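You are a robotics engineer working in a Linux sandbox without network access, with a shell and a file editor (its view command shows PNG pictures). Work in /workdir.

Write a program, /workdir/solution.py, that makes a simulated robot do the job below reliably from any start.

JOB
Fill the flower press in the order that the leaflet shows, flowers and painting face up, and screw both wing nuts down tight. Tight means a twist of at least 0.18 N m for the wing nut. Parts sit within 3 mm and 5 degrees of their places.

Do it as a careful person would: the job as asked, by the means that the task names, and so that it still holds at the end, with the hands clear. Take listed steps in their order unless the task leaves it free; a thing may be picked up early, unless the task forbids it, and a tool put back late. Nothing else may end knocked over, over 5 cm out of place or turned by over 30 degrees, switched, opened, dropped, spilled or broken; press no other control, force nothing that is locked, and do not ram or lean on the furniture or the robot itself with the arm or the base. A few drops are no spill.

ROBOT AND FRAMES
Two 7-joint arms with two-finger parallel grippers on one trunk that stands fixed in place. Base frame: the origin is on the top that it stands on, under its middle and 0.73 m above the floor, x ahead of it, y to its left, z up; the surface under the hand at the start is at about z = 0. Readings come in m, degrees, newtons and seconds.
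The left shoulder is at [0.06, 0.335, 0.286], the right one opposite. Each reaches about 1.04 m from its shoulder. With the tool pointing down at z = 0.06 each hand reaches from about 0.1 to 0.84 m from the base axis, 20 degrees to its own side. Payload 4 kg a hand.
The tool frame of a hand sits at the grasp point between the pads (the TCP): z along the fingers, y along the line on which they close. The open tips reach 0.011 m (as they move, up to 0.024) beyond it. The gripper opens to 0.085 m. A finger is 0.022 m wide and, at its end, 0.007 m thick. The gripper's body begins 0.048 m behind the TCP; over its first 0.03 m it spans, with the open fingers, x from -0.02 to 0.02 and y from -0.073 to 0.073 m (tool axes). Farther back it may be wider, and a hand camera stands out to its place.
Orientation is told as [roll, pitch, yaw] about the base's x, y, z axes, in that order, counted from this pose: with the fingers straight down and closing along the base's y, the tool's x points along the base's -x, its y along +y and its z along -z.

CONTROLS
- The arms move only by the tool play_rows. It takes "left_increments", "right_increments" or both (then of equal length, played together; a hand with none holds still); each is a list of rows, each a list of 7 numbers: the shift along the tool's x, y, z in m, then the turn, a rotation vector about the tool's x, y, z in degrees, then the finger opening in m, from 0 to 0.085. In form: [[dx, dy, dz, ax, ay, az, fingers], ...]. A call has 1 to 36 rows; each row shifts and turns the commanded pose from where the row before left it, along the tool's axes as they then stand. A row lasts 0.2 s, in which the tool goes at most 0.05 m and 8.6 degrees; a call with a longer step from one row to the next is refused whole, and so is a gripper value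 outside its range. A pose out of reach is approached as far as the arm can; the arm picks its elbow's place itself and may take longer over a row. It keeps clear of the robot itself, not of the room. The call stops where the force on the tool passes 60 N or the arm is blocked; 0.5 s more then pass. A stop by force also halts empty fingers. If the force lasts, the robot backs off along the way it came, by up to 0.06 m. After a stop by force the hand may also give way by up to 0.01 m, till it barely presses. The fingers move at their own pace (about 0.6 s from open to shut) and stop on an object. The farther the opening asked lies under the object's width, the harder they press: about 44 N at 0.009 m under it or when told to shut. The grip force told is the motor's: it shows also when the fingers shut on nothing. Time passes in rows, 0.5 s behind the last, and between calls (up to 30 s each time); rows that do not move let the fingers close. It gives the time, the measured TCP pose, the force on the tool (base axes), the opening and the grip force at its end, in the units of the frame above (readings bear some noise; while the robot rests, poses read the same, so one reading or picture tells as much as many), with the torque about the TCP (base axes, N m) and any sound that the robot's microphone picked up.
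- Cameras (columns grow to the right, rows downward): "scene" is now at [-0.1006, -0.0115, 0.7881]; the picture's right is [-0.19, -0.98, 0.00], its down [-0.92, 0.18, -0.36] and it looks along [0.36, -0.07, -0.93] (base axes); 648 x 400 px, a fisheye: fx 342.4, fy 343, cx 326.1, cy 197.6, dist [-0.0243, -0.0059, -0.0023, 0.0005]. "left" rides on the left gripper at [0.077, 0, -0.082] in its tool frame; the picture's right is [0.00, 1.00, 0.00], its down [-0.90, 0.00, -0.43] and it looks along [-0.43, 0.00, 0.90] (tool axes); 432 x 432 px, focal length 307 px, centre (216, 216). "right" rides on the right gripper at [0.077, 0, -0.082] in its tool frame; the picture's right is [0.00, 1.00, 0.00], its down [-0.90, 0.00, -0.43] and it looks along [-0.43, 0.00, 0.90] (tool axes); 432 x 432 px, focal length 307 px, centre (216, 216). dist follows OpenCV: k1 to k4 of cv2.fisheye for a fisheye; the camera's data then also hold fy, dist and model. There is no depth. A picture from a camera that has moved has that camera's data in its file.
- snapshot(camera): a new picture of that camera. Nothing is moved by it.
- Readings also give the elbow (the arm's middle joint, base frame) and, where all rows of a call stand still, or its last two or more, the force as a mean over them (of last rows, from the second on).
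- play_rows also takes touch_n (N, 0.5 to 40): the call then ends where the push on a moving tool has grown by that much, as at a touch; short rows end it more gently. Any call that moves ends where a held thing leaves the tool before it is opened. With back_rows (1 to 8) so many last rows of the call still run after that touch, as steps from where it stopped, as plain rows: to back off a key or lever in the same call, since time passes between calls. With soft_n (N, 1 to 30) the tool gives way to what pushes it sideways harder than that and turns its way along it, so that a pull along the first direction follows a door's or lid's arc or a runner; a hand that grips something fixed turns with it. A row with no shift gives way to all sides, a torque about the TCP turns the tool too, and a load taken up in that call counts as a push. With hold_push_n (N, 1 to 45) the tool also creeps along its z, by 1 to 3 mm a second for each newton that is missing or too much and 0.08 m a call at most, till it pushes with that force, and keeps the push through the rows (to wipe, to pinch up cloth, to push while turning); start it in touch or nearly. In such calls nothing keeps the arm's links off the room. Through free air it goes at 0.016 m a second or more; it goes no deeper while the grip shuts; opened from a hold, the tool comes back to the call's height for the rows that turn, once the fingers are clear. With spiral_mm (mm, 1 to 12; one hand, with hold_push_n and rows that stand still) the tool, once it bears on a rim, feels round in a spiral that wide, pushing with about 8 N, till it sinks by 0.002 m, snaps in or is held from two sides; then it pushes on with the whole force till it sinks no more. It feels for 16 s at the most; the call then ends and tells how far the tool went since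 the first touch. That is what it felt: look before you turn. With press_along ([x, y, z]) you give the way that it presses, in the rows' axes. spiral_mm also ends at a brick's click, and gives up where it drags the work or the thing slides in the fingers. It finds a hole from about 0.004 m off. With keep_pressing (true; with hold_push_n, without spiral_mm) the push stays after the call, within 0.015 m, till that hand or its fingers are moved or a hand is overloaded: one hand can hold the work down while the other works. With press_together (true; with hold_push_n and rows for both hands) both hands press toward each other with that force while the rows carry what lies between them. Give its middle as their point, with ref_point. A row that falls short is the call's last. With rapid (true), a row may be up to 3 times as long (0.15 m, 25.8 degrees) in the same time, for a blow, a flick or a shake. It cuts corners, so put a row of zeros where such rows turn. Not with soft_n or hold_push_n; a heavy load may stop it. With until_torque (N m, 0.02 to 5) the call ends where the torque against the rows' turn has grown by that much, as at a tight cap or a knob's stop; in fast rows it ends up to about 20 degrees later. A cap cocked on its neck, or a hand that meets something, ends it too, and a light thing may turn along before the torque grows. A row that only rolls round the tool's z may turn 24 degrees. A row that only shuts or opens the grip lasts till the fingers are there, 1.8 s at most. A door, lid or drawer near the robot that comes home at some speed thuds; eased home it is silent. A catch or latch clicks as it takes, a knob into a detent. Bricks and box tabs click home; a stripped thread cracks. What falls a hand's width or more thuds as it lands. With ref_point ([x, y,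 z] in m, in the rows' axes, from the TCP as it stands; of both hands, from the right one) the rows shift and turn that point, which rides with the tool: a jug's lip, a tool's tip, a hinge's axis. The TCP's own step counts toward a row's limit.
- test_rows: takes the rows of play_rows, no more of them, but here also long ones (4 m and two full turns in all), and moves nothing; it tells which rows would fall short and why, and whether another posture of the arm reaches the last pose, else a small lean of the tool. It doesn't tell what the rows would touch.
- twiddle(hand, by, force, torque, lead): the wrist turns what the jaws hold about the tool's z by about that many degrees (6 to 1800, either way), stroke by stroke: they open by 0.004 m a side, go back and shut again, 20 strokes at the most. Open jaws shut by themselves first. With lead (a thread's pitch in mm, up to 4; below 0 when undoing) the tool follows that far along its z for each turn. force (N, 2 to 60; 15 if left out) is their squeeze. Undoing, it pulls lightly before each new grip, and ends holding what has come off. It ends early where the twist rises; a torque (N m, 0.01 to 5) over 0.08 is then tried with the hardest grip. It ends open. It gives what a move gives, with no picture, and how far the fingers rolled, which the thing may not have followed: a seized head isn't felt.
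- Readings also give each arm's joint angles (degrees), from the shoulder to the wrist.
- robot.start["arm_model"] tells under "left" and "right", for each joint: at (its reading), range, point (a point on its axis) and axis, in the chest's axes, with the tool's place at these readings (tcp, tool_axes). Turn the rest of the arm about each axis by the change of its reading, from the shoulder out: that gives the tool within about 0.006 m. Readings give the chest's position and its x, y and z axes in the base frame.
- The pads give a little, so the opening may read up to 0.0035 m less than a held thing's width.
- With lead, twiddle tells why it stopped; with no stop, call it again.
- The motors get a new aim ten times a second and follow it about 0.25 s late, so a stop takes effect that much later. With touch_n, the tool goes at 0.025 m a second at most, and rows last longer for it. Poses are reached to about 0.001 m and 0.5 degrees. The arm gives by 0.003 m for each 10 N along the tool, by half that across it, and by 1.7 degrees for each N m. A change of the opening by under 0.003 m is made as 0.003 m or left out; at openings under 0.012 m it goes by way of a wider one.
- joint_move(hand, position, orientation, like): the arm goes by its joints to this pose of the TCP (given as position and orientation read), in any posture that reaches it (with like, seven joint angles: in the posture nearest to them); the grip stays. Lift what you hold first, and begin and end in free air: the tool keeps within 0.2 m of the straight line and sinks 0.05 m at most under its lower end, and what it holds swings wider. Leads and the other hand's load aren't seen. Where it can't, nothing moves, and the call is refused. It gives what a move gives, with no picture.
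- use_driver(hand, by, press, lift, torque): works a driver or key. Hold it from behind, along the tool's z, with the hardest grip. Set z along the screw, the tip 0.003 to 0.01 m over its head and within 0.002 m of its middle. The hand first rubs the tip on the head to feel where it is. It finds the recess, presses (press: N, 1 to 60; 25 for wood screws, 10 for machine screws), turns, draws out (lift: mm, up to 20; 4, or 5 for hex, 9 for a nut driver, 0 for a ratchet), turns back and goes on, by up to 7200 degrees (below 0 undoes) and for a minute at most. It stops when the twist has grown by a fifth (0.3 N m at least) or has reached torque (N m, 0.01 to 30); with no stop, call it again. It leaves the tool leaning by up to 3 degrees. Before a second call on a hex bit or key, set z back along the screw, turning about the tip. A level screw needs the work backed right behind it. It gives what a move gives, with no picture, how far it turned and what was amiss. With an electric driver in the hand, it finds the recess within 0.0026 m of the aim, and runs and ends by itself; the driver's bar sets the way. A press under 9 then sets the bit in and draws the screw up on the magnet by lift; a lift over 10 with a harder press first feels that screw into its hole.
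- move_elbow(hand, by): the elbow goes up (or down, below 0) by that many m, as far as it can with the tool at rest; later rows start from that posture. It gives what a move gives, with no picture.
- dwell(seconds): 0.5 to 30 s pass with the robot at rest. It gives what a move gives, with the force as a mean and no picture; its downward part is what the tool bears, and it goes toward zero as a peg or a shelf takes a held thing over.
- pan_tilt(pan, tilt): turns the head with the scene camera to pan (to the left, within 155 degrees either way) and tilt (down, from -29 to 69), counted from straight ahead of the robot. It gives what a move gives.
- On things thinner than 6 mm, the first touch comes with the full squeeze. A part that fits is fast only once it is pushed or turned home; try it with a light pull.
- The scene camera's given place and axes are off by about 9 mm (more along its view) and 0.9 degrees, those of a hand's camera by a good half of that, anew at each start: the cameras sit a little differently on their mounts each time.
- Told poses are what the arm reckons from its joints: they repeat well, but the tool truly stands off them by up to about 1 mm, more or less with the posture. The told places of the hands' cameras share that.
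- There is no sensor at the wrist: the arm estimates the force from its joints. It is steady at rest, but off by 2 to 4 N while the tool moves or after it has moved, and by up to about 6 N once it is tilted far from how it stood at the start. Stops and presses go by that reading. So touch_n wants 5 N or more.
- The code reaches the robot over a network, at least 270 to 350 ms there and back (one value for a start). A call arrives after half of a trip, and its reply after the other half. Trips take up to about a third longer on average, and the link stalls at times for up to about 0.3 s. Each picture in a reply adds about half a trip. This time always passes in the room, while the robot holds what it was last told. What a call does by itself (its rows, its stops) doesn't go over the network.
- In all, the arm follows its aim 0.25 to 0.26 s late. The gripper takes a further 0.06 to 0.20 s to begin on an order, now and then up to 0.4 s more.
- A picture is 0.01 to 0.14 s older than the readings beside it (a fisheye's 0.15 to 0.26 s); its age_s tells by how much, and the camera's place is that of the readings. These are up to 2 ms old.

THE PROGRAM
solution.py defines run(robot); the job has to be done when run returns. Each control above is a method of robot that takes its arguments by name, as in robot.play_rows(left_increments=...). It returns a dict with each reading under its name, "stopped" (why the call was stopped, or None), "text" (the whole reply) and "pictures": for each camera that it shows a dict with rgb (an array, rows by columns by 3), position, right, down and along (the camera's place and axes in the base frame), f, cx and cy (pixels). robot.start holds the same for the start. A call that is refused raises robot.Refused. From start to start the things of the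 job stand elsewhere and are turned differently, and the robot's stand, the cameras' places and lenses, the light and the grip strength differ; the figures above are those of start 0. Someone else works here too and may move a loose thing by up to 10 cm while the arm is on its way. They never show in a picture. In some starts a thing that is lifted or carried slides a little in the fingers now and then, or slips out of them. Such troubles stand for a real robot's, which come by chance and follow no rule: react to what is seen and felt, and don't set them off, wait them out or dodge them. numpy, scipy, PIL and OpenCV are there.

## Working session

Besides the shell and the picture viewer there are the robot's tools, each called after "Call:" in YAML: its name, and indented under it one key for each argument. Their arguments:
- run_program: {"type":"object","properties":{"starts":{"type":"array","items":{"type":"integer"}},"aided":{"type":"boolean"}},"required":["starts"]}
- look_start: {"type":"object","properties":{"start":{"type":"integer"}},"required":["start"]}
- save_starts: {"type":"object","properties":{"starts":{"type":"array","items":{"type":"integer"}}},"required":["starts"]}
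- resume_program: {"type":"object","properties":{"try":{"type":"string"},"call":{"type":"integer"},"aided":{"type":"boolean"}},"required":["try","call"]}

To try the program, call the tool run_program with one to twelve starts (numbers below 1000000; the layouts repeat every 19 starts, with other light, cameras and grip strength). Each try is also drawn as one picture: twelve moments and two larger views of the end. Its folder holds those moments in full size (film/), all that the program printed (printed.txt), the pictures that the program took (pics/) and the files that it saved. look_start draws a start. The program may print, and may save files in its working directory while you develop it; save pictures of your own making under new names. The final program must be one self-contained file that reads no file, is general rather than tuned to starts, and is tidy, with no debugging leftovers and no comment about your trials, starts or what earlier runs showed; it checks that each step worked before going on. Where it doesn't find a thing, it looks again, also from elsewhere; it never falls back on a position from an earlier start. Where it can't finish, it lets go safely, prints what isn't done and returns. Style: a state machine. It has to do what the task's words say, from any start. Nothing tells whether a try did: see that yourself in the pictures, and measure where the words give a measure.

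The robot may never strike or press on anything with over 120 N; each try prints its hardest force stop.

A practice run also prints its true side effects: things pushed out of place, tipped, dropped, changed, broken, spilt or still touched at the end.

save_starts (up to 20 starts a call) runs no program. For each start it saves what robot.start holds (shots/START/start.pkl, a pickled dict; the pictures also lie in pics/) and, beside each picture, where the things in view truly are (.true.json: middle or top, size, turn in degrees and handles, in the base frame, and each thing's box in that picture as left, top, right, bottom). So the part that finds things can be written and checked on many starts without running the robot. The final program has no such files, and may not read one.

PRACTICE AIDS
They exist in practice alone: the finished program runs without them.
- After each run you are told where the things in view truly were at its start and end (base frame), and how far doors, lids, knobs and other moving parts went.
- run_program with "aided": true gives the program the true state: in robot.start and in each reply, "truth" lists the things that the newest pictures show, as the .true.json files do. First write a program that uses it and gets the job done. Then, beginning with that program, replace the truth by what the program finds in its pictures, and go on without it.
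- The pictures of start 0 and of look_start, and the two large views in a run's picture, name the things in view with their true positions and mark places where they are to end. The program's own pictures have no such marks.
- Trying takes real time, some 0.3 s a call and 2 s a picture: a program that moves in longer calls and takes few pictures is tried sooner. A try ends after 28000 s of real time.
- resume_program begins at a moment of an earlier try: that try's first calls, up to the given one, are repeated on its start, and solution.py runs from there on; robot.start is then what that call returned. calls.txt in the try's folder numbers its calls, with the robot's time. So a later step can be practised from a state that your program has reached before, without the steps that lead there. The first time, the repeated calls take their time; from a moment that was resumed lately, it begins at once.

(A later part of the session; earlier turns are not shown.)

```bash
cd /workdir && sed -n 1,420p src/f_job.py
```

```text
# ---------------------------------------------------------------- the job

TRIES_PER_STEP, MOST_STATES = 7, 600
PUSH = 10                   # N, on a nut that is being turned
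TIGHT, STILL_TIGHT = 0.32, 0.36     # N m; well over what is asked, as the reading is rough
ROUND_ABOUT = ((0, 0), (0, 0.1), (0, -0.1), (-0.1, 0), (0.1, 0))


class Job:
    """A state machine. Each state is a method that gives the next state, or None at the end."""

    def __init__(self, robot):
        self.robot = robot
        self.arms = (Arm(robot, "left"), Arm(robot, "right"))
        self.leaflet = None
        self.places = {}        # kind: where parts of it were last seen
        self.press = None       # the base's frame; the pictures' heads point along its x
        self.layers = []        # what lies on the base
        self.bare = {WASHER: list(BOLTS), NUT: list(BOLTS)}     # the bolts that still lack one
        self.steps = []         # the parts still to be put on
        self.part = None        # the frame of the part in work, where it was found
        self.origin = None      # and where it lay at first
        self.lost_at = None     # where it may have fallen
        self.grip = None
        self.home = None        # where the press stood when it had been filled
        self.slide = None       # the frames that it is to be slid through
        self.failed_takes = []  # tool poses from which it couldn't be taken
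        self.on_bolt = None     # the frame of the nut that is being screwed down, in that of the press
        self.turning, self.idle_torques = None, [0.08]
        self.trouble, self.troubles = None, 0

    def run(self):
        state = self.read_leaflet
        for _ in range(MOST_STATES):
            try:
                state = state()
            except Exception as trouble:
                print(f"{state.__name__}: {trouble}")
                self.trouble, self.troubles = trouble, self.troubles + 1
                state = self.recover
            if state is None or self.troubles >= TRIES_PER_STEP + 3:
                break
        if self.steps or not self.layers:
            print("Not done:", ", ".join(kind.name for kind in self.steps) or "the whole job")
        else:
            print("The press is filled and both wing nuts are tight.")

    @property
    def kind(self):
        return self.steps[0]

    @property
    def stack(self):
        return sum(kind.size[2] for kind in self.layers)

    # -- looking for things

    def blinds(self):
        return [Box(self.leaflet, (-0.01, -0.22, -0.2), (0.31, 0.22, 0.004))]

    def leaflet_points(self):
        points = grid(np.arange(0, 0.3, 0.015), np.arange(-0.21, 0.211, 0.015))
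        return apply(self.leaflet, points).reshape(-1, 3)

    def obstacles(self):
        """Points on the leaflet and on the press."""
        if self.press is None:
            return self.leaflet_points()
        bolts = [[x, 0, z] for x in BOLTS for z in np.linspace(0, BOLT_LENGTH, 11)]
        layers = [face_points(TOP.size, z) for z in np.arange(self.stack - 0.003, -0.012, -0.01)]
        return np.vstack([self.leaflet_points(), apply(self.press, np.vstack([bolts, *layers]))])

    def other(self, arm):
        return self.arms[arm is self.arms[0]]

    def use(self, arm):
        """Makes room for this arm."""
        self.other(arm).park()
        return arm

    def overview(self, pan=0, tilt=54):
        for arm in self.arms:
            arm.park()
        self.robot.pan_tilt(pan=pan, tilt=tilt)
        return View(self.robot.snapshot(camera="scene")["pictures"]["scene"])

    def look_at(self, place, distance=0.26):
        """Has whichever free arm gets there more easily look at this point. Gives that arm, or None."""
        obstacles = self.obstacles()
        options = sorted(((cost + 0.5 * arm.parked + np.linalg.norm(place - arm.shoulder), arm, tool)
                          for arm in self.arms for cost, tool in vantages(arm, place, distance)
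                          if np.isfinite(cost) and not arm.holding), key=lambda option: option[0])
        for _, arm, tool in options:
            if not crowding(tool, WIDE_OPEN, obstacles) and self.use(arm).reaches([tool]):
                arm.opening = WIDE_OPEN
                arm.travel(tool, 0.12)
                arm.look()
                return arm
        return None

    def second_look(self, arm, place):
        """A view of the same point from a little way aside, or None."""
        for yaw, away in itertools.product((90, 270, 180, 0), (0.07, 0.04)):
            tool = shift(*levelled(arm.aim)[:3, :3] @ apply(turn(yaw), [away, 0, 0])) @ arm.aim
            if (np.isfinite(arm.strain(tool)) and not crowding(tool, arm.opening, self.obstacles())
                    and arm.view.moved_to(tool, arm.opening).sees(place[None], border=50)[0] and arm.reaches([tool])):
                arm.go(tool)
                return arm.look()
        return None

    def loose_part(self, arm, kind, place, floors):
        """The frame of the part of this kind that the arm's camera shows nearest to this place, or None."""
        view = arm.view
        frames = sorted((fit.frame for fit in spot_parts(view, kind, self.blinds(), floors)),
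                        key=lambda frame: np.linalg.norm(frame[:2, 3] - place[:2]))
        if not floors:
            self.remember(kind, frames, place)
        for frame in frames:
            if floors and (aside := self.second_look(arm, frame[:3, 3])):
                fit = triangulate([view, aside], kind, frame, self.blinds())
                frame = fit and fit.frame
            if frame is not None and kind.mark:
                frame = head_first(view, frame, kind)
            if frame is not None and not self.is_fixed(kind, frame):
                return frame
        return None

    def is_fixed(self, kind, frame):
        """Whether what was seen is just a picture on the leaflet, or on the press already."""
        if self.blinds()[0].distance(frame[None, :3, 3]) < 0.01:
            return True
        if kind in RINGS:
            return any(apart(frame, self.press @ shift(x)) < 0.006 for x in BOLTS if x not in self.bare[kind])
        return kind is not BASE and self.press is not None and self.lost_at is None and apart(frame, self.press) < 0.03

    def remember(self, kind, frames, looked_at):
        """Notes where parts of a kind were seen; those noted far from here stay."""
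        near = [*frames, shift(*looked_at)]
        self.places[kind] = frames + [old for old in self.places.get(kind, [])
                                      if all(apart(old, frame) > 0.05 for frame in near)]

    def search_places(self, kind):
        """Where to look, and on what floors: where it fell or was, where the head sees it, everywhere."""
        if self.lost_at is not None:
            yield from ((self.lost_at + [x, y, 0], ALL_FLOORS) for x, y in ROUND_ABOUT)
        yield from ((frame[:3, 3], None) for frame in list(self.places.get(kind, [])))
        landmark = BLOCK if kind in RINGS else kind
        yield from ((frame[:3, 3], None) for frame in likely_places(self.overview(), landmark, self.blinds()))
        for index, y in enumerate(np.linspace(0.68, -0.58, 8)):
            yield from ((np.array([x, y, 0.01]), ALL_FLOORS) for x in (0.12, 0.28, 0.44)[::(-1) ** index])

    def find(self, kind):
        """The frame of a loose part of this kind, measured by a hand's camera."""
        for place, floors in self.search_places(kind):
            arm = self.look_at(place)
            frame = arm and self.loose_part(arm, kind, place, floors)
            if frame is not None:
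                return frame
        raise Trouble(f"the {kind.name} isn't found")

    # -- getting ready

    def read_leaflet(self):
        for pan, tilt in ((0, 54), (0, 44), (15, 50), (-15, 50)):
            view = self.overview(pan, tilt)
            self.leaflet = find_leaflet(view)
            layers = None if self.leaflet is None else read_order(view, self.leaflet)
            if layers:
                self.steps = [*layers, WASHER, WASHER, NUT, NUT]
                self.places = {kind: likely_places(view, kind, self.blinds())
                               for kind in (*SHEETS, TOP, BASE, BLOCK)}
                self.places[WASHER], self.places[NUT] = self.places[BLOCK][:2], self.places[BLOCK][:2]
                return self.calibrate_cameras
        raise Trouble("the leaflet can't be read")

    def calibrate_cameras(self):
        """Each hand looks at the sheets on its side from all round, which shows how its camera sits."""
        for arm in self.arms:
            if arm.table is not None:
                continue
            sheets = [frame[:3, 3] for kind in SHEETS for frame in self.places[kind][:4 if kind is PAD else 1]]
            if not sheets:
                self.steps = []
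                raise Trouble("no sheets are seen")
            outer = max(sheets, key=lambda place: arm.side * place[1])
            own = [place for place in sheets if np.linalg.norm(place - outer) < (0.2, 0.3, 0.12)[self.troubles % 3]]
            away = np.mean(own, 0)[:2] - arm.shoulder[:2]
            middle = arm.shoulder[:2] + unit(away) * np.clip(np.linalg.norm(away), 0.23, 0.55)
            views = []
            for aside, height, twist, pitch in ((0.06, 0.18, 15, 0), (-0.06, 0.18, 85, 0), (0.06, 0.18, 155, 0),
                                                (-0.06, 0.18, 225, 0), (0.06, 0.15, 120, 0), (-0.06, 0.12, 15, 20)):
                tool = arm.twisted(middle[0], middle[1] + arm.side * aside, height, twist, pitch)
                self.use(arm).go(arm.kept_clear(tool))
                views.append(arm.look())
            result = calibrate(views, self.blinds())
            if result is None:
                raise Trouble(f"the {arm.name} camera's views don't agree")
            arm.mount, found = result
            arm.table = np.median([view.table for view in views], 0)
            for kind in {kind for kind, _ in found}:
                frames = [frame for other, frame in found if other is kind]
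                if kind.mark:
                    ways = [head_first(view, frames[0], kind) for view in views]
                    frames = [way for way in ways if way is not None][:1] or frames
                self.remember(kind, frames, frames[0][:3, 3])
        return self.find_press

    def find_press(self):
        """Finds the base, and settles which way the pictures' heads are to point on it."""
        self.places[TOP] = [self.find(TOP)]
        self.press = self.find(BASE)

        def effort(yaw):
            return sum(min([grip.cost for grip in self.grips(kind, self.places[kind][0], [turn(yaw)])] + [20])
                       for kind in (*BLOTTERS, TOP) if self.places[kind])
        self.press = self.press @ turn(min((0, 180), key=effort))
        return self.next_step

    # -- choosing a grip

    def grips(self, kind, part, targets):
        """The ways to take this part to one of these targets that the arms can reach, the best first."""
        obstacles, found = self.obstacles(), []
        for arm, (cost, hold) in itertools.product(self.arms, list(holds_on(kind, part, self.failed_takes))):
            cost += arm.strain(part @ hold) + 2 * sum(
                apart(failed, part @ hold) < 0.012 and abs(failed[:3, 1] @ (part @ hold)[:3, 1]) > 0.9
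                for failed in self.failed_takes)
            if np.isfinite(cost):
                above, opening = over_part(arm, kind, part, hold), kind.size[1] + 0.014
                cost += (min(arm.strain(above), 3) / 2 + crowding(above, WIDE_OPEN, obstacles)
                         + crowding(part @ hold, opening, obstacles) + apart(part, pose(position=arm.shoulder)))
            if np.isfinite(cost) and clearance(part @ hold, opening, obstacles):
                for target in targets:
                    placing = self.placed(kind, target) @ hold
                    found.append(Grip(arm, hold, target, cost + apart(part, placing)
                                      + arm.strain(placing) + arm.strain(raised(placing, 0.07))))
        return sorted((grip for grip in found if np.isfinite(grip.cost)), key=lambda grip: grip.cost)

    def placed(self, kind=None, target=None):
        """The frame that a part, by default the one in work, is to have on the press."""
        kind, target = kind or self.kind, self.grip.target if target is None else target
        under = self.stack + (WASHER.size[2] if kind is NUT else 0)
        return raised(levelled(self.press) @ target, under + kind.size[2])

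    def next_step(self):
        self.origin, self.lost_at, self.failed_takes, self.trouble, self.troubles = None, None, [], None, 0
        return self.check_room

    def find_part(self):
        self.part = self.find(self.kind)
        if self.lost_at is not None and self.kind in RINGS and apart(self.part, self.placed()) < 0.004:
            return self.note_placed if self.kind is WASHER else self.note_seated
        if self.origin is None:
            self.origin = self.part
        return self.plan

    def targets(self):
        """Sets of places on the press that would do for the part in work, in the order of choice."""
        if self.kind in RINGS:
            bolts = sorted(self.bare[self.kind], key=lambda x: column_room(apply(self.press, [x, 0, 0])))
            return [[shift(x) @ turn(yaw) for yaw in range(0, 360, 30)] for x in bolts]
        return [[turn(0)], [turn(180)]] if self.kind.mark else [[turn(0), turn(180)]]

    def plan(self):
        for targets in self.targets():
            for self.grip in self.grips(self.kind, self.part, targets)[:20]:
                taking, placing = self.part @ self.grip.hold, self.placed() @ self.grip.hold
                above = over_part(self.grip.arm, self.kind, self.part, self.grip.hold)
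                if self.use(self.grip.arm).reaches([above, raised(taking, 0.07), taking, raised(taking, 0.09),
                                                    raised(placing, 0.09), placing]):
                    return self.approach
        raise Trouble(f"no arm can take the {self.kind.name} to the press")

    # -- picking up

    def approach(self):
        arm, kind = self.grip.arm, self.kind
        arm.opening = kind.size[1] + 0.014
        self.failed_takes.append(self.part @ self.grip.hold)
        arm.travel(over_part(arm, kind, self.part, self.grip.hold), 0.12)
        fit = measure_part([arm.look()], kind, self.part, self.blinds(), expected=True)
        if fit is None or apart(fit.frame, self.part) > 0.008:
            self.failed_takes.pop()
            raise Trouble(f"the {kind.name} isn't where it was")
        if has_fallen(kind, self.part) and (aside := self.second_look(arm, fit.frame[:3, 3])):
            fit = measure_part([fit.matches[0].view, aside], kind, self.part, self.blinds()) or fit
        self.part = same_way(fit.frame, self.part)
        return self.take

    def take(self):
        arm, kind = self.grip.arm, self.kind
        width, from_above, fallen = kind.size[1], arm.view, has_fallen(kind, self.part)
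        above = lambda height: self.part @ shift(z=height) @ self.grip.hold
        arm.go(at_height(above(0.02), arm.aim[2, 3]), above(0.02))
        # The fingertips reach farther as they shut. Beside a fallen part they first feel for the floor.
        growth = tip_reach(width) - tip_reach(arm.opening)
        if arm.feel(above(-growth - 0.002), pace=0.002) if fallen else arm.feel(above(0)):
            short = (arm.aim - above(0))[:3, 3] @ self.part[:3, 2] + growth
            if short > (kind.size[2] + tips_below(kind, self.grip.hold) - 0.001 if kind in SHEETS else 0.002):
                raise Trouble(f"a finger has met something beside the {kind.name}")
            arm.hop(above(short + 0.0002))
        if kind in RINGS:
            # A second view tells how deep the ring will sit in the fingers.
            fit = fit_outline([from_above, arm.look()], part_model(kind), self.part,
                              play(0.002, 0.002, 0.3, 0.3), (5, 3, 2, 2))
            if not shows_held(kind, fit):
                raise Trouble(f"the {kind.name} isn't between the fingers")
            self.part = fit.frame
        self.grip.hold = inverse(self.part) @ arm.aim
        arm.set_fingers(width - 0.004)
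        if not (arm.grips() and -0.0045 < arm.reading("grip_width") - width < 0.003):
            raise Trouble(f"the fingers have missed the {kind.name}")
        arm.holding, self.failed_takes = True, []
        self.remember(kind, [], self.part[:3, 3])
        arm.go(raised(arm.aim, 0.008), pace=0.008)
        if arm.reading("finger_force") < 12:
            arm.set_fingers(arm.opening - 0.004)
        return self.carry_ring if kind in RINGS else self.carry

    # -- putting on

    def measure_hold(self, view):
        """Measures how the part sits in the fingers; gives its frame."""
        guess = view.tool @ inverse(self.grip.hold)
        attempts = ((play(0.004, 0.003, 5, 2), (7, 4, 2.5, 2)), (play(0.015, 0.01, 15, 4), (30, 20, 12, 7, 4, 2.5, 2)))
        if self.kind in RINGS:
            attempts = ((play(0.002, 0.0003, 1, 0.3), (5, 3, 2, 2)), (play(0.005, 0.002, 10, 0.3), (14, 9, 5, 3, 2)))
        for slack, reaches in attempts:
            fit = fit_outline([view], part_model(self.kind), guess, slack, reaches)
            if shows_held(self.kind, fit):
                self.grip.hold = inverse(fit.frame) @ view.tool
                return fit.frame
        raise Trouble(f"the {self.kind.name} can't be made out in the fingers")

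    def measure_press(self, views):
        """Measures the base anew; tells whether it was found near where it stood."""
        guess = at_height(levelled(self.press), BASE.size[2])
        model = press_model(self.stack, self.bare[NUT])
        attempts = ((play(0.002, 0.001, 0.1, 1), (4, 2.5, 2, 2)), (play(0.005, 0.002, 0.25, 3), (9, 6, 3.5, 2.5, 2)))
        fits = [max((fit_outline([view], model, guess, *attempt) for attempt in attempts),
                    key=lambda fit: fit.support()[1]) for view in views]
        frames = [fit.frame for fit in fits if shows_press(fit)]
        if frames:
            self.press = nudged(frames[0], step_between(frames[0], frames[-1]) / 2)
        return bool(frames)

    def carry(self):
        """Brings the part beside the press, where one picture shows both, on either side."""
        arm, views = self.grip.arm, []
        for tool in side_looks(self.grip, self.kind, self.placed(), self.press,
                               press_model(self.stack, self.bare[NUT])):
            arm.travel(tool, tool[2, 3])
            views.append(arm.look())
            arm.view.blinds.append(slab(self.measure_hold(arm.view), self.kind.size, 0.002))
        if not self.measure_press(views):
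            raise PressMoved()
        return self.line_up

    def ring_way(self):
        """Settles how a held washer or nut is turned on its bolt; gives two poses for looking at the bolt."""
        arm, x, options = self.grip.arm, self.grip.bolt, []
        for yaw in range(0, 360, 30):
            target = shift(x) @ turn(yaw)
            placing = self.placed(target=target) @ self.grip.hold
            effort = arm.strain(placing) + abs(arm.twist(placing) - arm.twist(arm.aim)) / 500
            carried = at_height(self.placed(target=target), CARRY_HEIGHT) @ self.grip.hold
            options += [(effort + cost, target, [*looks, raised(placing, 0.03), placing])
                        for cost, looks in bolt_looks(arm, carried, apply(self.press, [x, 0, BOLT_LENGTH]))
                        if np.isfinite(effort + cost)]
        for _, self.grip.target, way in sorted(options, key=lambda option: option[0])[:40:2]:
            if arm.reaches(way):
                return way[:2]
        raise Trouble("the bolt can't be looked at")

    def carry_ring(self):
        """Brings a washer or nut to the press and measures its bolt's tip from two sides."""
        arm, x = self.grip.arm, self.grip.bolt
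        views = []
        for look in self.ring_way():
            arm.travel(look, look[2, 3])
            views.append(arm.look())
            with suppress(Trouble):
                self.measure_hold(arm.view)
            arm.view.blinds.append(slab(arm.aim @ inverse(self.grip.hold), self.kind.size, 0.002))
        board = measure_board(views, [raised(self.press, self.stack)])
        foot = None if board is None else measure_bolt(views, board @ shift(x, 0, -self.stack), self.stack)
        if foot is None:
            raise PressMoved()
        self.press = foot @ shift(-x)
        return self.line_up

    def miss(self, held, wanted):
        """How far the held part's holes are off their places, seen from above."""
        holes = [[x, 0, -self.kind.size[2]] for x in ((0,) if self.kind in RINGS else BOLTS)]
        return np.linalg.norm((apply(held, holes) - apply(wanted, holes))[:, :2], axis=1).max()

    def line_up(self):
        arm = self.grip.arm
        over = at_height(self.placed(), self.press[2, 3] + BOLT_LENGTH + 0.004 + self.kind.size[2])
        arm.go(raised(over @ self.grip.hold, 0.015), over @ self.grip.hold)
        for _ in range(6):
            held = self.measure_hold(arm.look())
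            if self.miss(held, over) < (0.00045 if self.kind in RINGS else 0.0006) and slope(held) < 1.5:
                break
            arm.hop(nudged(arm.aim, 0.7 * step_between(arm.aim, over @ self.grip.hold)))
        return self.set_nut if self.kind is NUT else self.thread

    @property
    def release_height(self):
        """The tool's height at which the fingertips are just above the stack."""
        return (self.placed() @ self.grip.hold)[2, 3] + tips_below(self.kind, self.grip.hold) + 0.001

    def thread(self):
        """Lowers the part over the bolts' tips, and sees that they haven't pushed it askew."""
        arm, hold = self.grip.arm, self.grip.hold
        touched = arm.feel(at_height(arm.aim, max(self.release_height, arm.aim[2, 3] - self.kind.size[2] - 0.008)))
        self.measure_hold(arm.look())
        moved = step_between(inverse(hold), inverse(self.grip.hold))
```

```bash
cd /workdir && sed -n 420,780p src/f_job.py
```

```text
        moved = step_between(inverse(hold), inverse(self.grip.hold))
        if touched or np.linalg.norm(moved[3:5]) > np.radians(2) or abs(moved[2]) > 0.002:
            raise Trouble(f"the {self.kind.name} has met a bolt's tip")
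        return self.lay_down

    def lay_down(self):
        arm, kind = self.grip.arm, self.kind
        goal = at_height(arm.aim, self.release_height)
        if arm.feel(goal) and arm.aim[2, 3] > goal[2, 3] + 0.004:
            raise Trouble(f"the {kind.name} sticks on the bolts")
        arm.set_fingers(kind.size[1] + 0.014)
        arm.go(raised(arm.aim, 0.09))
        return self.check_place

    def check_place(self):
        if not lies_on_press(self.grip.arm.look(), self.kind, self.placed(), self.press):
            raise Lost(f"the {self.kind.name} isn't seen in its place")
        return self.note_placed

    def note_placed(self):
        if self.kind is WASHER:
            self.bare[WASHER].remove(self.grip.bolt)
        else:
            self.layers.append(self.kind)
        self.steps.pop(0)
        return self.next_step

    def set_nut(self):
        """Lowers the nut till the bolt, which enters its bore a little way, bears it, and lets go."""
        arm = self.grip.arm
        touched = arm.feel(raised(arm.aim, -0.013))
        self.part = self.measure_hold(arm.look())
        if self.part[2, 3] > self.press[2, 3] + NUT_SEAT + 0.002:
            raise Trouble("the nut doesn't go onto the bolt")
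        if not touched and measure_board([arm.view], [raised(self.press, self.stack)]) is None:
            raise PressMoved()
        arm.set_fingers(NUT.size[1] + 0.014)
        arm.rise(arm.aim[2, 3] + 0.04)
        return self.note_seated

    def note_seated(self):
        self.bare[NUT].remove(self.grip.bolt)
        self.on_bolt = shift(self.grip.bolt, 0, NUT_SEAT) @ turn(heading(self.part) - heading(self.press))
        self.lost_at = None
        return self.plan_turning

    # -- making room for the hands

    def turnings(self, press, bolt):
        """The ways to turn a nut with the other hand as a stop, with their costs; the best first."""
        leaflet, options = self.leaflet_points(), []
        for arm in self.arms:
            for stop_cost, _ in itertools.islice(stops(self.other(arm), raised(press, self.stack), bolt, leaflet), 1):
                options += [(cost + stop_cost, turning, tools)
                            for cost, turning, tools in sweeps(arm, press @ shift(bolt, 0, NUT_SEAT), leaflet)]
        return sorted(options, key=lambda option: option[0])

    def has_room(self, press, most_cost):
        """Whether the nuts that are still to be tightened can be, with the press at this frame."""
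        bolts = self.bare[NUT] + ([] if self.on_bolt is None else [self.bolt])
        return all(column_room(apply(press, [bolt, 0, 0])) > BOLT_ROOM
                   and any(cost < most_cost for cost, _, _ in self.turnings(press, bolt)) for bolt in bolts)

    def check_room(self):
        """Decides whether the press is to be slid: to a roomier place for its nuts, or back at the end."""
        if self.troubles >= TRIES_PER_STEP - 2 or self.lost_at is not None or TOP not in self.layers:
            return self.resume
        if self.home is None:
            self.home = self.press
        if self.steps:
            in_order = not isinstance(self.trouble, Cramped) and self.has_room(self.press, 2)
        else:
            off = step_between(self.home, self.press)
            in_order = np.hypot(*off[:2]) < 0.035 and abs(off[5]) < np.radians(23)
        return self.resume if in_order else self.plan_slide

    def resume(self):
        if not self.steps:
            return self.finish
        return self.find_part if self.on_bolt is None else self.plan_turning

    def plan_slide(self):
        """Looks for bare table round the filled press, and chooses a way over it and a grip."""
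        wanted = easy_place(self.press) if self.steps else self.home
        middle = (self.press + wanted)[:3, 3] / 2
        views = [arm.view for aside in (0.06, -0.06) if (arm := self.look_at(middle + [0, aside, 0], 0.36))]
        self.find_board(views)
        room = table_room(views, slab(raised(self.press, BOLT_LENGTH), (*BASE.size[:2], 0.07), 0.003))
        for self.slide in itertools.islice(slides(self.press, wanted, room), 12):
            if not self.has_room(self.slide[-1], 1.5):
                continue
            target = raised(inverse(self.press) @ self.slide[-1], -BASE.size[2] - self.stack)
            for self.grip in self.grips(BASE, self.press, [target])[:8]:
                arm, tools = self.grip.arm, [frame @ self.grip.hold for frame in self.slide]
                if (np.isfinite(sum(map(arm.strain, tools)))
                        and self.use(arm).reaches([raised(tools[0], 0.1), *tools[::2], raised(tools[-1], 0.1)])):
                    return self.slide_press
        return self.resume

    def find_board(self, views):
        """Measures the filled press anew by its top board."""
        board = measure_board(views, [raised(self.press, self.stack)])
        if board is None:
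            raise PressMoved()
        self.press = at_height(board, BASE.size[2])

    def slide_press(self):
        arm, hold, width = self.grip.arm, self.grip.hold, BASE.size[1]
        arm.opening = width + 0.014
        arm.travel(raised(self.press @ hold, 0.1), 0.13)
        self.find_board([arm.look()])
        arm.go(raised(self.press @ hold, 0.05))
        if arm.feel(self.press @ hold):
            raise Trouble("a finger has met something beside the press")
        arm.set_fingers(width - 0.004)
        if not arm.grips():
            raise PressMoved()
        try:
            arm.go(*(raised(frame @ hold, 0.002) for frame in self.slide[1:]), self.slide[-1] @ hold, pace=0.012)
        finally:
            self.press = at_height(levelled(arm.aim @ inverse(hold)), BASE.size[2])
        arm.set_fingers(width + 0.014)
        arm.go(raised(arm.aim, 0.1))
        self.find_board([arm.look()])
        return self.resume

    # -- screwing down

    @property
    def nut(self):
        """The frame of the nut that is being screwed down."""
        return self.press @ self.on_bolt

    @property
    def bolt(self):
        return self.on_bolt[0, 3]

    @property
    def gap(self):
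        """How high that nut stands above its washer."""
        return self.on_bolt[2, 3] - NUT.size[2] - WASHER.size[2] - self.stack

    def plan_turning(self):
        """Chooses an arm, and a half turn that it can make over the nut, and goes there."""
        for _, turning, tools in self.turnings(self.press, self.bolt)[:30]:
            arm = self.use(turning.arm)
            if arm.reaches([at_height(tools[0], 0.13), *tools]):
                arm.opening = WING_OPENING
                arm.travel(raised(tools[0], OVER_WINGS), 0.13)
                self.turning = turning
                self.roll_to(0)
                if np.linalg.norm(arm.reading("elbow")[:2] - MAST) < 0.14:
                    arm.raise_elbow()
                return self.inspect_nut
        raise Cramped("no arm can turn the nut")

    @property
    def stroke_left(self):
        return (heading(self.turning.arm.aim @ TOOL_DOWN) - self.turning.end + 90) % 360 - 90

    def rolling(self, first, last):
        """Tool poses above the wings, from so many degrees before a stroke's end to so many."""
        return [over_nut(self.nut, self.turning.end + back, OVER_WINGS)
                for back in np.linspace(first, last, int(abs(last - first) / 40) + 2)]

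    def roll_to(self, back, *then):
        self.turning.arm.go(*self.rolling(self.stroke_left, back)[1:], *then)

    def inspect_nut(self):
        """Measures the nut and the press from two sides, before and after rolling the hand back."""
        arm, bolt = self.turning.arm, self.bolt
        views = [arm.look()]
        self.roll_to(min(180, self.turning.span))
        views.append(arm.look())
        for view in views:
            view.blinds += hand_boxes(self.other(arm).aim, 0)
        nut = measure_nut(views, self.nut)
        foot = self.press @ shift(bolt) if nut is None else upright_at(nut, self.press)
        board = measure_board(views, [foot @ turn(yaw) @ shift(-bolt, 0, self.stack) for yaw in range(16, -44, -4)])
        if board is None:
            raise PressMoved()
        self.on_bolt = self.on_bolt @ turn(heading(self.press) - heading(board))
        self.press = at_height(board if nut is None else upright_at(nut, board) @ shift(-bolt), BASE.size[2])
        if self.turning.tight:
            return self.leave_nut
        return self.pinch_wings if self.turning.way_out else self.steady_press

    def steady_press(self):
        """Stands the other hand's fingers beside the far end of the press, so that it can't turn along."""
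        arm = self.other(self.turning.arm)
        ways = itertools.islice(stops(arm, raised(self.press, self.stack), self.bolt, self.leaflet_points()), 16)
        for way in itertools.islice((way for _, way in ways if arm.reaches(way)), 3):
            arm.set_fingers(0)
            self.turning.way_out = way[1::-1]
            arm.go(*way[:2])
            if not arm.feel(way[2]) and self.turning.arm.reaches(self.rolling(self.turning.span, 0)):
                return self.pinch_wings
            self.withdraw_stop()
        raise Cramped("the other hand can't get to the press")

    def pinch_wings(self):
        """Takes the wings just above the hub and the bolt's tip, which will bear the fingertips.

        Where the hand can't roll back far enough, the shutting fingers bring the wings round.
        """
        arm, end = self.turning.arm, self.turning.end
        self.turning.stroke = 10 + (heading(self.nut) + 90 - end - 10) % 180
        back = min(self.turning.span, self.turning.stroke)
        above = 0.002 + max(0.0, self.press[2, 3] + BOLT_LENGTH - self.nut[2, 3])
        self.roll_to(back, over_nut(self.nut, end + back, above))
        arm.set_fingers(0)
        if arm.reading("grip_width") < 0.001 and self.gap > 0.005:
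            self.bare[NUT].append(self.bolt)
            self.on_bolt = None
            raise Lost("the nut has come off its bolt")
        if not 0.001 <= arm.reading("grip_width") < 0.008:
            raise Trouble("the fingers have missed the nut's wings")
        return self.tighten if self.gap < 0.0014 else self.run_down

    def turn_nut(self, angle):
        """Rolls the hand on and reckons how far the nut has come round and down; gives the torque."""
        try:
            return self.turning.arm.roll(angle, PUSH)
        finally:
            turned, self.turning.stroke = self.turning.stroke - self.stroke_left, self.stroke_left
            self.on_bolt = self.on_bolt @ turn(-turned) @ shift(z=-THREAD_PITCH * turned / 360)

    def run_down(self):
        """One stroke with the nut well above its washer."""
        self.turn_nut(0)
        for step in [self.stroke_left / 2] * 2:
            self.idle_torques.append(self.turn_nut(step))
        return self.end_stroke

    def tighten(self):
        """One stroke in steps, till the torque is there."""
        idle, torques = np.clip(np.mean(self.idle_torques), 0.0, 0.15), []
        self.turn_nut(0)
        for _ in range(24):
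            left = self.stroke_left
            torques.append(self.turn_nut(min(10 if max(torques[-2:], default=1) > 0.17 else 20, left)) - idle)
            firm = self.gap < 0.001 and (torques[-1] > 2 * TIGHT or sum(torques[-3:]) > 3 * TIGHT)
            at_end = not 3 < self.stroke_left < left - 3
            if firm or (at_end and max(torques[-2:]) > 0.17):
                # Rolled back a little, the arm's own friction changes sign, but a twist on the nut stays.
                self.turning.tight = self.turn_nut(-6) > STILL_TIGHT and firm
            if self.turning.tight or at_end:
                break
        return self.end_stroke

    def end_stroke(self):
        """Lets go of the nut. Where the arm got no farther, later strokes are to end there."""
        arm, turning, left = self.turning.arm, self.turning, self.stroke_left
        arm.roll(0, 2)
        pried = np.clip((arm.reading("grip_width") - 0.003) / (2 * FINGER_HALF_WIDTH), 0, 1)
        self.on_bolt = self.on_bolt @ turn(np.degrees(np.arcsin(pried)))
        arm.set_fingers(WING_OPENING)
        self.roll_to(left)
        if turning.tight:
            return self.inspect_nut
        if self.gap < -0.004:
            self.troubles = TRIES_PER_STEP
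            raise Trouble("the nut doesn't get tight")
        if left > 10:
            turning.end, turning.span = turning.end + left, turning.span - left
        if turning.span < 120:
            raise Trouble("the strokes have become too short")
        self.troubles = max(0, self.troubles - 1)
        return self.inspect_nut

    def leave_nut(self):
        self.withdraw_stop()
        self.on_bolt, self.turning = None, None
        self.steps.pop(0)
        return self.next_step

    def withdraw_stop(self):
        if self.turning and self.turning.way_out:
            arm, way = self.other(self.turning.arm), self.turning.way_out
            self.turning.way_out = ()
            arm.play(arm.path(way, 0.035))
            arm.park()

    # -- troubles

    def recover(self):
        """Brings the hands up into free air and chooses how to go on."""
        if isinstance(self.trouble, Lost):
            arm = self.turning.arm if self.turning else self.grip.arm
            self.lost_at = at_height(arm.aim @ inverse(self.grip.hold), 0.02)[:3, 3]
        self.withdraw_stop()
        for arm in self.arms:
            if not arm.parked:
                arm.holding = arm.holding and arm.grips()
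                if not arm.holding:
                    arm.set_fingers(max(arm.opening, arm.reading("grip_width") + 0.012))
                arm.rise(0.15)
        if self.troubles >= TRIES_PER_STEP or not isinstance(self.trouble, (PressMoved, Lost)):
            return self.go_on
        return self.survey_press

    def survey_press(self):
        """Finds the press anew, and sees whether a lost part lies in its place after all."""
        top, lost = (self.layers or [BASE])[-1], isinstance(self.trouble, Lost)
        tops = [(top, self.stack)]
        if lost and self.kind not in RINGS:
            tops.append((self.kind, self.stack + self.kind.size[2]))
        for aside in ROUND_ABOUT[:1] if lost else ROUND_ABOUT:
            arm = self.look_at(self.press[:3, 3] + [*aside, self.stack], 0.22 if lost else 0.3)
            frames = [spot_press(arm.view, *each, self.bare[NUT], self.blinds()) for each in tops if arm]
            frames = [frame for frame in frames if frame is not None]
            if frames:
                self.press = same_way(frames[0], self.press)
                break
        if lost and arm and self.kind is not NUT and lies_on_press(arm.view, self.kind, self.placed(), self.press):
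            return self.note_placed
        return self.go_on

    def go_on(self):
        giving_up = self.troubles >= TRIES_PER_STEP
        if any(arm.holding for arm in self.arms):
            self.use(self.grip.arm)
            if giving_up or (self.kind not in RINGS and self.troubles == 3):
                return self.put_back
            return self.carry_ring if self.kind in RINGS else self.carry
        if giving_up:
            return self.finish
        if self.press is None:
            return self.calibrate_cameras if self.steps else self.read_leaflet
        if self.turning and self.turning.tight:
            return self.leave_nut
        self.turning = None
        return self.check_room

    def put_back(self):
        """Lays the held part down where it was found."""
        arm = self.grip.arm
        options = [levelled(self.origin) @ turn(yaw) @ self.grip.hold for yaw in (0, 180)]
        goal = min(options, key=arm.strain)
        if np.isfinite(arm.strain(goal)):
            arm.travel(raised(goal, 0.03), CARRY_HEIGHT + 0.03)
        arm.feel(at_height(arm.aim, (shift(z=self.kind.size[2]) @ self.grip.hold)[2, 3]))
        self.lost_at = (arm.aim @ inverse(self.grip.hold))[:3, 3]
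        arm.set_fingers(self.kind.size[1] + 0.014)
        arm.go(raised(arm.aim, 0.1))
        return self.go_on

    def finish(self):
        for arm in self.arms:
            arm.park()


def run(robot):
    Job(robot).run()
```

```bash
cd /workdir && cat src/a_head.py src/d_arm.py
```

```text
"""Fill the flower press in the leaflet's order and screw both wing nuts tight.

Parts are found by colour and size, then measured by fitting their outlines to the
hand cameras' pictures. Poses are 4x4 matrices in the base frame; lengths are in m.
A flat part's frame lies in the middle of its top face, x along it, z up.
"""
import copy
import itertools
from contextlib import suppress
from dataclasses import dataclass

import cv2
import numpy as np
from scipy.optimize import least_squares, linear_sum_assignment
from scipy.spatial.transform import Rotation


# ---------------------------------------------------------------- the kit

@dataclass(frozen=True)
class Kind:
    name: str
    size: tuple             # length, width, height of the face
    tint: tuple             # log(red/green), log(blue/green), each less the table's
    mark: tuple = ()        # x and y span of a patch that has more paint than its opposite
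    rounding: float = 0.0   # of its edges; a rounded board is measured by its silhouette
    feet: float = 0.0       # how far the silhouette ends above the table
    bore: float = 0.0043    # the radius of its holes


WOOD, STEEL = (0.50, -0.30), (0.27, 0.04)
BLOTTER = (0.150, 0.050, 0.003)
BLOOM = ((0.022, 0.040), (-0.012, 0.012))
DAISY = Kind("daisy blotter", BLOTTER, (0.04, 0.25), BLOOM)
FERN = Kind("fern blotter", BLOTTER, (0.50, 0.13), ((-0.032, -0.018), (0.008, 0.015)))
PANSY = Kind("pansy blotter", BLOTTER, (0.31, -0.38), BLOOM)
POPPY = Kind("poppy blotter", BLOTTER, (0.06, -0.18), BLOOM)
PAD = Kind("corrugated pad", (0.150, 0.050, 0.004), WOOD)
TOP = Kind("top board", (0.164, 0.056, 0.011), WOOD, ((-0.035, 0.035), (-0.0215, -0.0185)))
BASE = Kind("press base", (0.1644, 0.0565, 0.016), WOOD, rounding=0.001, feet=0.0035)
BLOCK = Kind("peg block", (0.1044, 0.0403, 0.011), WOOD)
WASHER = Kind("washer", (0.023, 0.023, 0.002), STEEL, bore=0.0035)
NUT = Kind("wing nut", (0.0138, 0.033, 0.008), STEEL, bore=0.00375)     # its hub, and its wings along y
BLOTTERS = (DAISY, FERN, PANSY, POPPY)
SHEETS = (*BLOTTERS, PAD)
RINGS = (WASHER, NUT)

HOLE_X = 0.062
BOLT_RADIUS, BOLT_CHAMFER, BOLT_LENGTH = 0.003, 0.00085, 0.051
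THREAD_PITCH = 0.001
NUT_SEAT = 0.0555           # the height of a nut's hub over the base when the thread takes it
REST_HEIGHT = 0.016         # the sheets lie this high on their drying rests
PEG_HEIGHT = 0.021          # and the washers and nuts on their pegs
BOLTS = (-HOLE_X, HOLE_X)
WING_CREST = ((0.008, 0.0055), (0.0095, 0.0085), (0.011, 0.0097), (0.0125, 0.01), (0.014, 0.0093))


# ---------------------------------------------------------------- poses

UP = np.array([0.0, 0.0, 1.0])


def pose(rotation=np.eye(3), position=(0, 0, 0)):
    matrix = np.eye(4)
    matrix[:3, :3], matrix[:3, 3] = rotation, position
    return matrix


def shift(x=0.0, y=0.0, z=0.0):
    return pose(position=(x, y, z))


def turn(yaw=0.0, pitch=0.0, roll=0.0):
    return pose(Rotation.from_euler("xyz", [roll, pitch, yaw], degrees=True).as_matrix())


def nudged(frame, step):
    """The frame after a small shift and rotation vector (radians) in its own axes."""
    return frame @ pose(cv2.Rodrigues(np.array(step[3:6], float))[0], step[:3])


def step_between(start, end):
    relative = inverse(start) @ end
    return np.r_[relative[:3, 3], Rotation.from_matrix(relative[:3, :3]).as_rotvec()]


def inverse(frame):
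    return pose(frame[:3, :3].T, -frame[:3, :3].T @ frame[:3, 3])


def apply(frame, points):
    return np.asarray(points, float) @ frame[:3, :3].T + frame[:3, 3]


def unit(vectors):
    return vectors / (np.linalg.norm(vectors, axis=-1, keepdims=True) + 1e-12)


def heading(frame):
    return np.degrees(np.arctan2(frame[1, 0], frame[0, 0]))


def slope(frame):
    return np.degrees(np.arccos(min(1.0, abs(frame[2, 2]))))


def levelled(frame):
    return shift(*frame[:3, 3]) @ turn(heading(frame))


def raised(frame, by):
    return shift(z=by) @ frame


def upright_at(place, frame):
    """The level frame that is turned like this one and stands at that x, y."""
    return shift(*place[:2], frame[2, 3]) @ turn(heading(frame))


def at_height(frame, height):
    return raised(frame, height - frame[2, 3])


def same_way(frame, other):
    """The frame, turned half round if its x then points more like the other's."""
    return frame if frame[:3, 0] @ other[:3, 0] > 0 else frame @ turn(180)


def apart(first, second):
    """Level distance between two frames."""
    return np.linalg.norm(first[:2, 3] - second[:2, 3])


def grid(xs, ys, z=0.0):
    x, y = np.meshgrid(xs, ys)
    return np.dstack([x, y, np.full_like(x, z, dtype=float)])


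def face_points(size, z=0.0):
    """Points all over a flat part's face, in its frame."""
    return grid(np.linspace(-0.5, 0.5, 21) * size[0], np.linspace(-0.5, 0.5, 8) * size[1], z).reshape(-1, 3)


@dataclass
class Box:
    frame: np.ndarray
    low: tuple
    high: tuple

    def corners(self):
        return apply(self.frame, list(itertools.product(*zip(self.low, self.high))))

    def covers(self, place):
        """Whether this x, y lies within the box, seen from above."""
        local = apply(inverse(self.frame), [*place[:2], self.frame[2, 3]])[:2]
        return bool(np.all((local > self.low[:2]) & (local < self.high[:2])))

    def distance(self, points):
        local = apply(inverse(self.frame), points)
        return np.linalg.norm(local - np.clip(local, self.low, self.high), axis=-1).min()

    def hides(self, points, eye):
        to_box = inverse(self.frame)
        start = apply(to_box, points)
        way = apply(to_box, eye) - start + 1e-12
        first, second = (self.low - start) / way, (self.high - start) / way
        enter, leave = np.minimum(first, second).max(-1), np.maximum(first, second).min(-1)
        return (enter < leave) & (leave > 0) & (enter < 1)


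def slab(frame, size, margin=0.0):
    """The box that a flat part fills, with a margin round its sides."""
    x, y = size[0] / 2 + margin, size[1] / 2 + margin
    return Box(frame, (-x, -y, -size[2]), (x, y, 0.0))


# ---------------------------------------------------------------- the gripper

TOOL_DOWN = pose(np.diag([-1.0, 1.0, -1.0]))
CAMERA_IN_TOOL = pose(Rotation.from_euler("ZXY", [90, -25.48, 0], degrees=True).as_matrix(),
                      (0.077, 0.0, -0.0815))
FINGER_HALF_WIDTH = 0.011
WIDE_OPEN = 0.085


def tip_reach(opening):
    """How far the fingertips stand beyond the TCP."""
    return np.interp(opening, [0.0, 0.015, 0.03, 0.04, 0.05, 0.06, 0.072, 0.085],
                     [0.0239, 0.0242, 0.0235, 0.0225, 0.0211, 0.0188, 0.0155, 0.0109])


def finger_boxes(tool, opening):
    """Generous boxes round the pads, the finger links and the gripper's body."""
    tip, inner = tip_reach(opening), opening / 2
    boxes = [Box(tool, (-0.022, -0.075, -0.09), (0.022, 0.075, -0.046))]
    for side in (tool, tool @ turn(180)):
        boxes += [Box(side, (-0.0125, inner - 0.0008, -0.05), (0.0125, inner + 0.010, tip + 0.001)),
                  Box(side, (-0.015, inner, -0.05), (0.015, inner + 0.019, tip - 0.014)),
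                  Box(side, (-0.021, inner - 0.003, -0.06), (0.021, inner + 0.04, tip - 0.038))]
    return boxes


def hand_boxes(tool, opening):
    """The fingers, the gripper's body, the camera and the wrist."""
    return finger_boxes(tool, opening) + [Box(tool, (0.0, -0.025, -0.115), (0.1, 0.025, -0.068)),
                                          Box(tool, (-0.045, -0.045, -0.3), (0.045, 0.045, -0.085))]

# ---------------------------------------------------------------- the arms

SHOULDER = np.array([0.06, 0.335, 0.286])
MAST = np.array([-0.1, 0.0])
UPPER_ARM, WRIST_TO_TCP = 0.42, 0.3095
NEAREST, FARTHEST = 0.257, 0.712    # of the wrist from the shoulder
LEAST_TWIST, MOST_TWIST = -32, 380
HAND_CORNERS = ((0.085, -0.03, -0.09), (0.085, 0.03, -0.09), (0, -0.045, -0.09), (0, 0.045, -0.09), (-0.04, 0, -0.09))
COLUMN_ROOM = 0.071                 # that those need from the axis of the column under a shoulder
USUAL_POSTURE = np.array([-45, 15, 0, 98, 0, 67, 140])
MOST_ROWS = 36
TOUCH = 6.0                         # N


class Trouble(Exception):
    """A step didn't work out; the state machine decides how to go on."""


class Lost(Trouble):
    """The part in work is neither in the fingers nor, it seems, in its place."""


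class PressMoved(Trouble):
    def __init__(self):
        super().__init__("the press isn't where it was")


class Cramped(Trouble):
    """The hands have no room to work on the press where it stands."""


def nearest_turn(angle, other):
    """The angle, give or take full turns, that is nearest to the other."""
    return other + (angle - other + 180) % 360 - 180


def column_room(points):
    """How near these points come to the column under either shoulder."""
    points = np.atleast_2d(points)
    return np.hypot(points[:, 0] - SHOULDER[0], np.abs(points[:, 1]) - SHOULDER[1]).min()


def tool_at(x, y, z, yaw, pitch=0.0, roll=0.0):
    return shift(x, y, z) @ turn(yaw, pitch, roll) @ TOOL_DOWN


class Arm:
    """One arm with its gripper and camera. It keeps track of the commanded pose, aim."""

    def __init__(self, robot, name):
        self.robot, self.name, self.side = robot, name, 1 if name == "left" else -1
        self.shoulder = SHOULDER * [1, self.side, 1]
        self.reply = robot.start
        self.aim = self.measured()
        self.opening = WIDE_OPEN
        self.holding = False
        self.mount = np.zeros(7)
        self.table = None
        self.view = None
        self.parked = False
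        self.parking = self.twisted(0.33, 0.62 * self.side, 0.26, 40)

    def reading(self, name):
        return self.reply[f"{self.name}_{name}"]

    def measured(self):
        return tool_at(*self.reading("position"), *self.reading("orientation")[::-1])

    def look(self):
        """Takes a picture at rest. Its camera data tell the tool's pose best, so aim follows them."""
        picture = self.robot.snapshot(camera=self.name)["pictures"][self.name]
        self.view = View(picture, self.mount, self.reading("grip_width"), self.table)
        self.aim = self.view.tool
        return self.view

    # -- reach

    def wrist(self, tool):
        return tool[:3, 3] - WRIST_TO_TCP * tool[:3, 2] - self.shoulder

    def bearing(self, tool):
        x, y, _ = self.wrist(tool)
        return np.degrees(np.arctan2(y, x))

    def twist(self, tool):
        """The tool's yaw against the arm's bearing, within the span of the last joint."""
        return (self.side * (heading(tool @ TOOL_DOWN) - self.bearing(tool)) + 48) % 360 - 48

    def twisted(self, x, y, z, twist, pitch=0.0):
        """The tool pose at this place that has about this twist."""
        bearing = self.bearing(tool_at(x, y, z, 0))
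        return tool_at(x, y, z, bearing + self.side * twist, pitch)

    def strain(self, tool, twist=None):
        """0 for an easy pose, more towards the joints' limits or a shoulder's column, infinite beyond."""
        stretch = np.linalg.norm(self.wrist(tool))
        twist, most_twist = (self.twist(tool), 296) if twist is None else (twist, MOST_TWIST)
        room = column_room(apply(tool, HAND_CORNERS))
        if not (NEAREST < stretch < FARTHEST and LEAST_TWIST < twist < most_twist and room > COLUMN_ROOM
                and np.linalg.norm(self.wrist(tool) - UPPER_ARM * UP) > 0.35):
            return np.inf
        return (max(0, NEAREST + 0.025 - stretch, stretch - FARTHEST + 0.06) / 0.025
                + max(0, 10 - twist, twist - most_twist + 21) / 25 + max(0, COLUMN_ROOM + 0.015 - room) / 0.012)

    def coordinates(self, tool, twist):
        roll, pitch, _ = Rotation.from_matrix((tool @ TOOL_DOWN)[:3, :3]).as_euler("xyz", degrees=True)
        return np.r_[tool[:3, 3], self.bearing(tool) + self.side * twist, pitch, roll]

    def kept_clear(self, tool):
        """The pose, shifted till the elbow needn't fold too far and the hand keeps off the columns."""
        wrist = self.wrist(tool)
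        room = max(0, (NEAREST - 0.002) ** 2 - wrist[2] ** 2, 0.365 ** 2 - (wrist[2] - UPPER_ARM) ** 2)
        tool = shift(*unit(wrist[:2]) * max(0, np.sqrt(room) - np.linalg.norm(wrist[:2]))) @ tool
        away = unit(tool[:2, 3] - SHOULDER[:2] * [1, np.sign(tool[1, 3])])
        return shift(*away * max(0, COLUMN_ROOM + 0.008 - column_room(apply(tool, HAND_CORNERS)))) @ tool

    def path(self, goals, pace, start=None):
        """Tool poses through the goals, one for each row, pace m apart at most."""
        poses = [self.aim if start is None else start]
        twist = self.twist(poses[0])
        if start is None:
            twist = nearest_turn(twist, 180 - self.reading("joint angles")[6])
        for goal in goals:
            first, near = self.coordinates(poses[-1], twist), nearest_turn(self.twist(goal), twist)
            twist = near if abs(near - twist) < 50 and LEAST_TWIST - 8 < near < MOST_TWIST else self.twist(goal)
            last = self.coordinates(goal, twist)
            change = last - first
            count = int(max(np.linalg.norm(change[:3]) / pace, np.abs(change[3:]).sum() / 8.2)) + 1
            way = [self.kept_clear(tool_at(*(first + change * i / count))) for i in range(1, count)]
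            for tool in (*way, goal):
                before, step = poses[-1], step_between(poses[-1], tool)
                parts = int(np.linalg.norm(step[:3]) / (1.3 * pace)) + 1
                poses += [nudged(before, step * i / parts) for i in range(1, parts)] + [tool]
        return poses

    def rows(self, poses):
        steps = [step_between(start, end) for start, end in zip(poses, poses[1:])]
        return [[*step[:3].tolist(), *np.degrees(step[3:]).tolist(), self.opening] for step in steps]

    def reaches(self, goals):
        """Asks the robot whether the arm gets through these poses from where it is."""
        for _ in range(2):
            poses = self.path(goals, 0.03)
            poses = poses[:-1:len(poses) // (MOST_ROWS - 1) + 1] + poses[-1:]
            text = self.robot.test_rows(**{f"{self.name}_increments": self.rows(poses)})["text"]
            if "robot's body" not in text or not self.raise_elbow():
                break
        return "fall short" not in text

    # -- moving

    def play(self, poses, **options):
        """Plays the rows through these poses. Gives why the arm stopped early, or None."""
        self.parked = False
        for first in range(0, len(poses) - 1, MOST_ROWS):
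            part = poses[first:first + MOST_ROWS + 1]
            self.reply = self.robot.play_rows(**{f"{self.name}_increments": self.rows(part)}, **options)
            self.aim, stopped = part[-1], self.reply["stopped"]
            if stopped or not self.is_at(self.aim):
                self.aim = self.measured()
            if self.holding and not self.grips():
                self.holding = False
                raise Lost("the part has slipped out of the fingers")
            if stopped:
                return stopped
        return None

    def is_at(self, tool):
        off = step_between(tool, self.measured())
        return np.linalg.norm(off[:3]) < 0.0025 and np.linalg.norm(off[3:]) < np.radians(1.3)

    def go(self, *goals, pace=0.035):
        """Moves through free air and comes to rest at the last goal."""
        for ahead in (goals, goals[-1:], goals[-1:]):
            stopped = self.play(self.path(ahead, pace) + [goals[-1]] * 2)
            if stopped:
                raise Trouble(stopped)
            if self.is_at(goals[-1]):
                return
            if "robot's body" in self.reply["text"]:
                self.raise_elbow()
        raise Trouble(f"the {self.name} arm doesn't reach its goal")

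    def travel(self, goal, height):
        """Rises to this height, crosses over and sinks to the goal."""
        way = [at_height(self.aim, height)] if self.aim[2, 3] < height - 0.005 else []
        if goal[2, 3] < height - 0.005:
            way.append(at_height(goal, height))
        self.go(*way, goal)

    def rise(self, height):
        """Goes up into free air, as far as it can."""
        above = at_height(self.aim, max(self.aim[2, 3], height))
        self.play(self.path([self.kept_clear(above)], 0.035))

    def hop(self, goal):
        """Makes a correction too small for the arm to follow, by way of a little lift."""
        self.play([self.aim, raised(goal, 0.005), raised(goal, 0.005), goal, goal, goal])

    def feel(self, goal, pace=0.005):
        """Moves slowly towards the goal; tells whether something was touched on the way."""
        return self.play(self.path([goal], pace) + [goal], touch_n=TOUCH) is not None

    def roll(self, angle, push):
        """Turns clockwise while it pushes down with this force; gives the torque against the turn."""
        count = int(np.ceil(abs(angle) / 20))
        rows = [[0, 0, 0, 0, 0, angle / count, self.opening] for _ in range(count)]
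        rows += [[0, 0, 0, 0, 0, 0, self.opening]] * (2 if count else 4)
        self.reply = self.robot.play_rows(**{f"{self.name}_increments": rows}, hold_push_n=push)
        self.aim = self.measured()
        if self.reply["stopped"]:
            raise Trouble(self.reply["stopped"])
        return self.reading("moment")[2]

    def raise_elbow(self):
        """Raises an elbow that has swung aside, as it does when the hand rolls; tells whether it had."""
        swung = abs(self.reading("joint angles")[2]) > 20
        if swung:
            self.reply = self.robot.move_elbow(hand=self.name, by=0.1)
        return swung

    def set_fingers(self, opening):
        self.holding = self.holding and opening <= self.opening
        self.opening = float(np.clip(opening, 0, WIDE_OPEN))
        self.play([self.aim] * 3)

    def grips(self):
        return (self.reading("finger_force") > 4
                and self.reading("grip_width") > self.opening + 0.0007)

    def park(self):
        """Takes the hand out of the way and the arm back to its usual posture."""
        if self.parked:
            return
        self.rise(0.15)
        self.play(self.path([self.parking], 0.035))
        if (apart(self.aim, self.parking) > 0.02
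                or np.abs(self.reading("joint angles") - USUAL_POSTURE).max() > 60):
            with suppress(self.robot.Refused):
                self.reply = self.robot.joint_move(hand=self.name, position=self.parking[:3, 3].tolist(),
                                                   orientation=[0, 0, heading(self.parking @ TOOL_DOWN)],
                                                   like=USUAL_POSTURE.tolist())
                self.aim = self.measured()
        if apart(self.aim, self.parking) > 0.1:
            raise Trouble(f"the {self.name} arm can't get out of the way")
        self.parked = True
```

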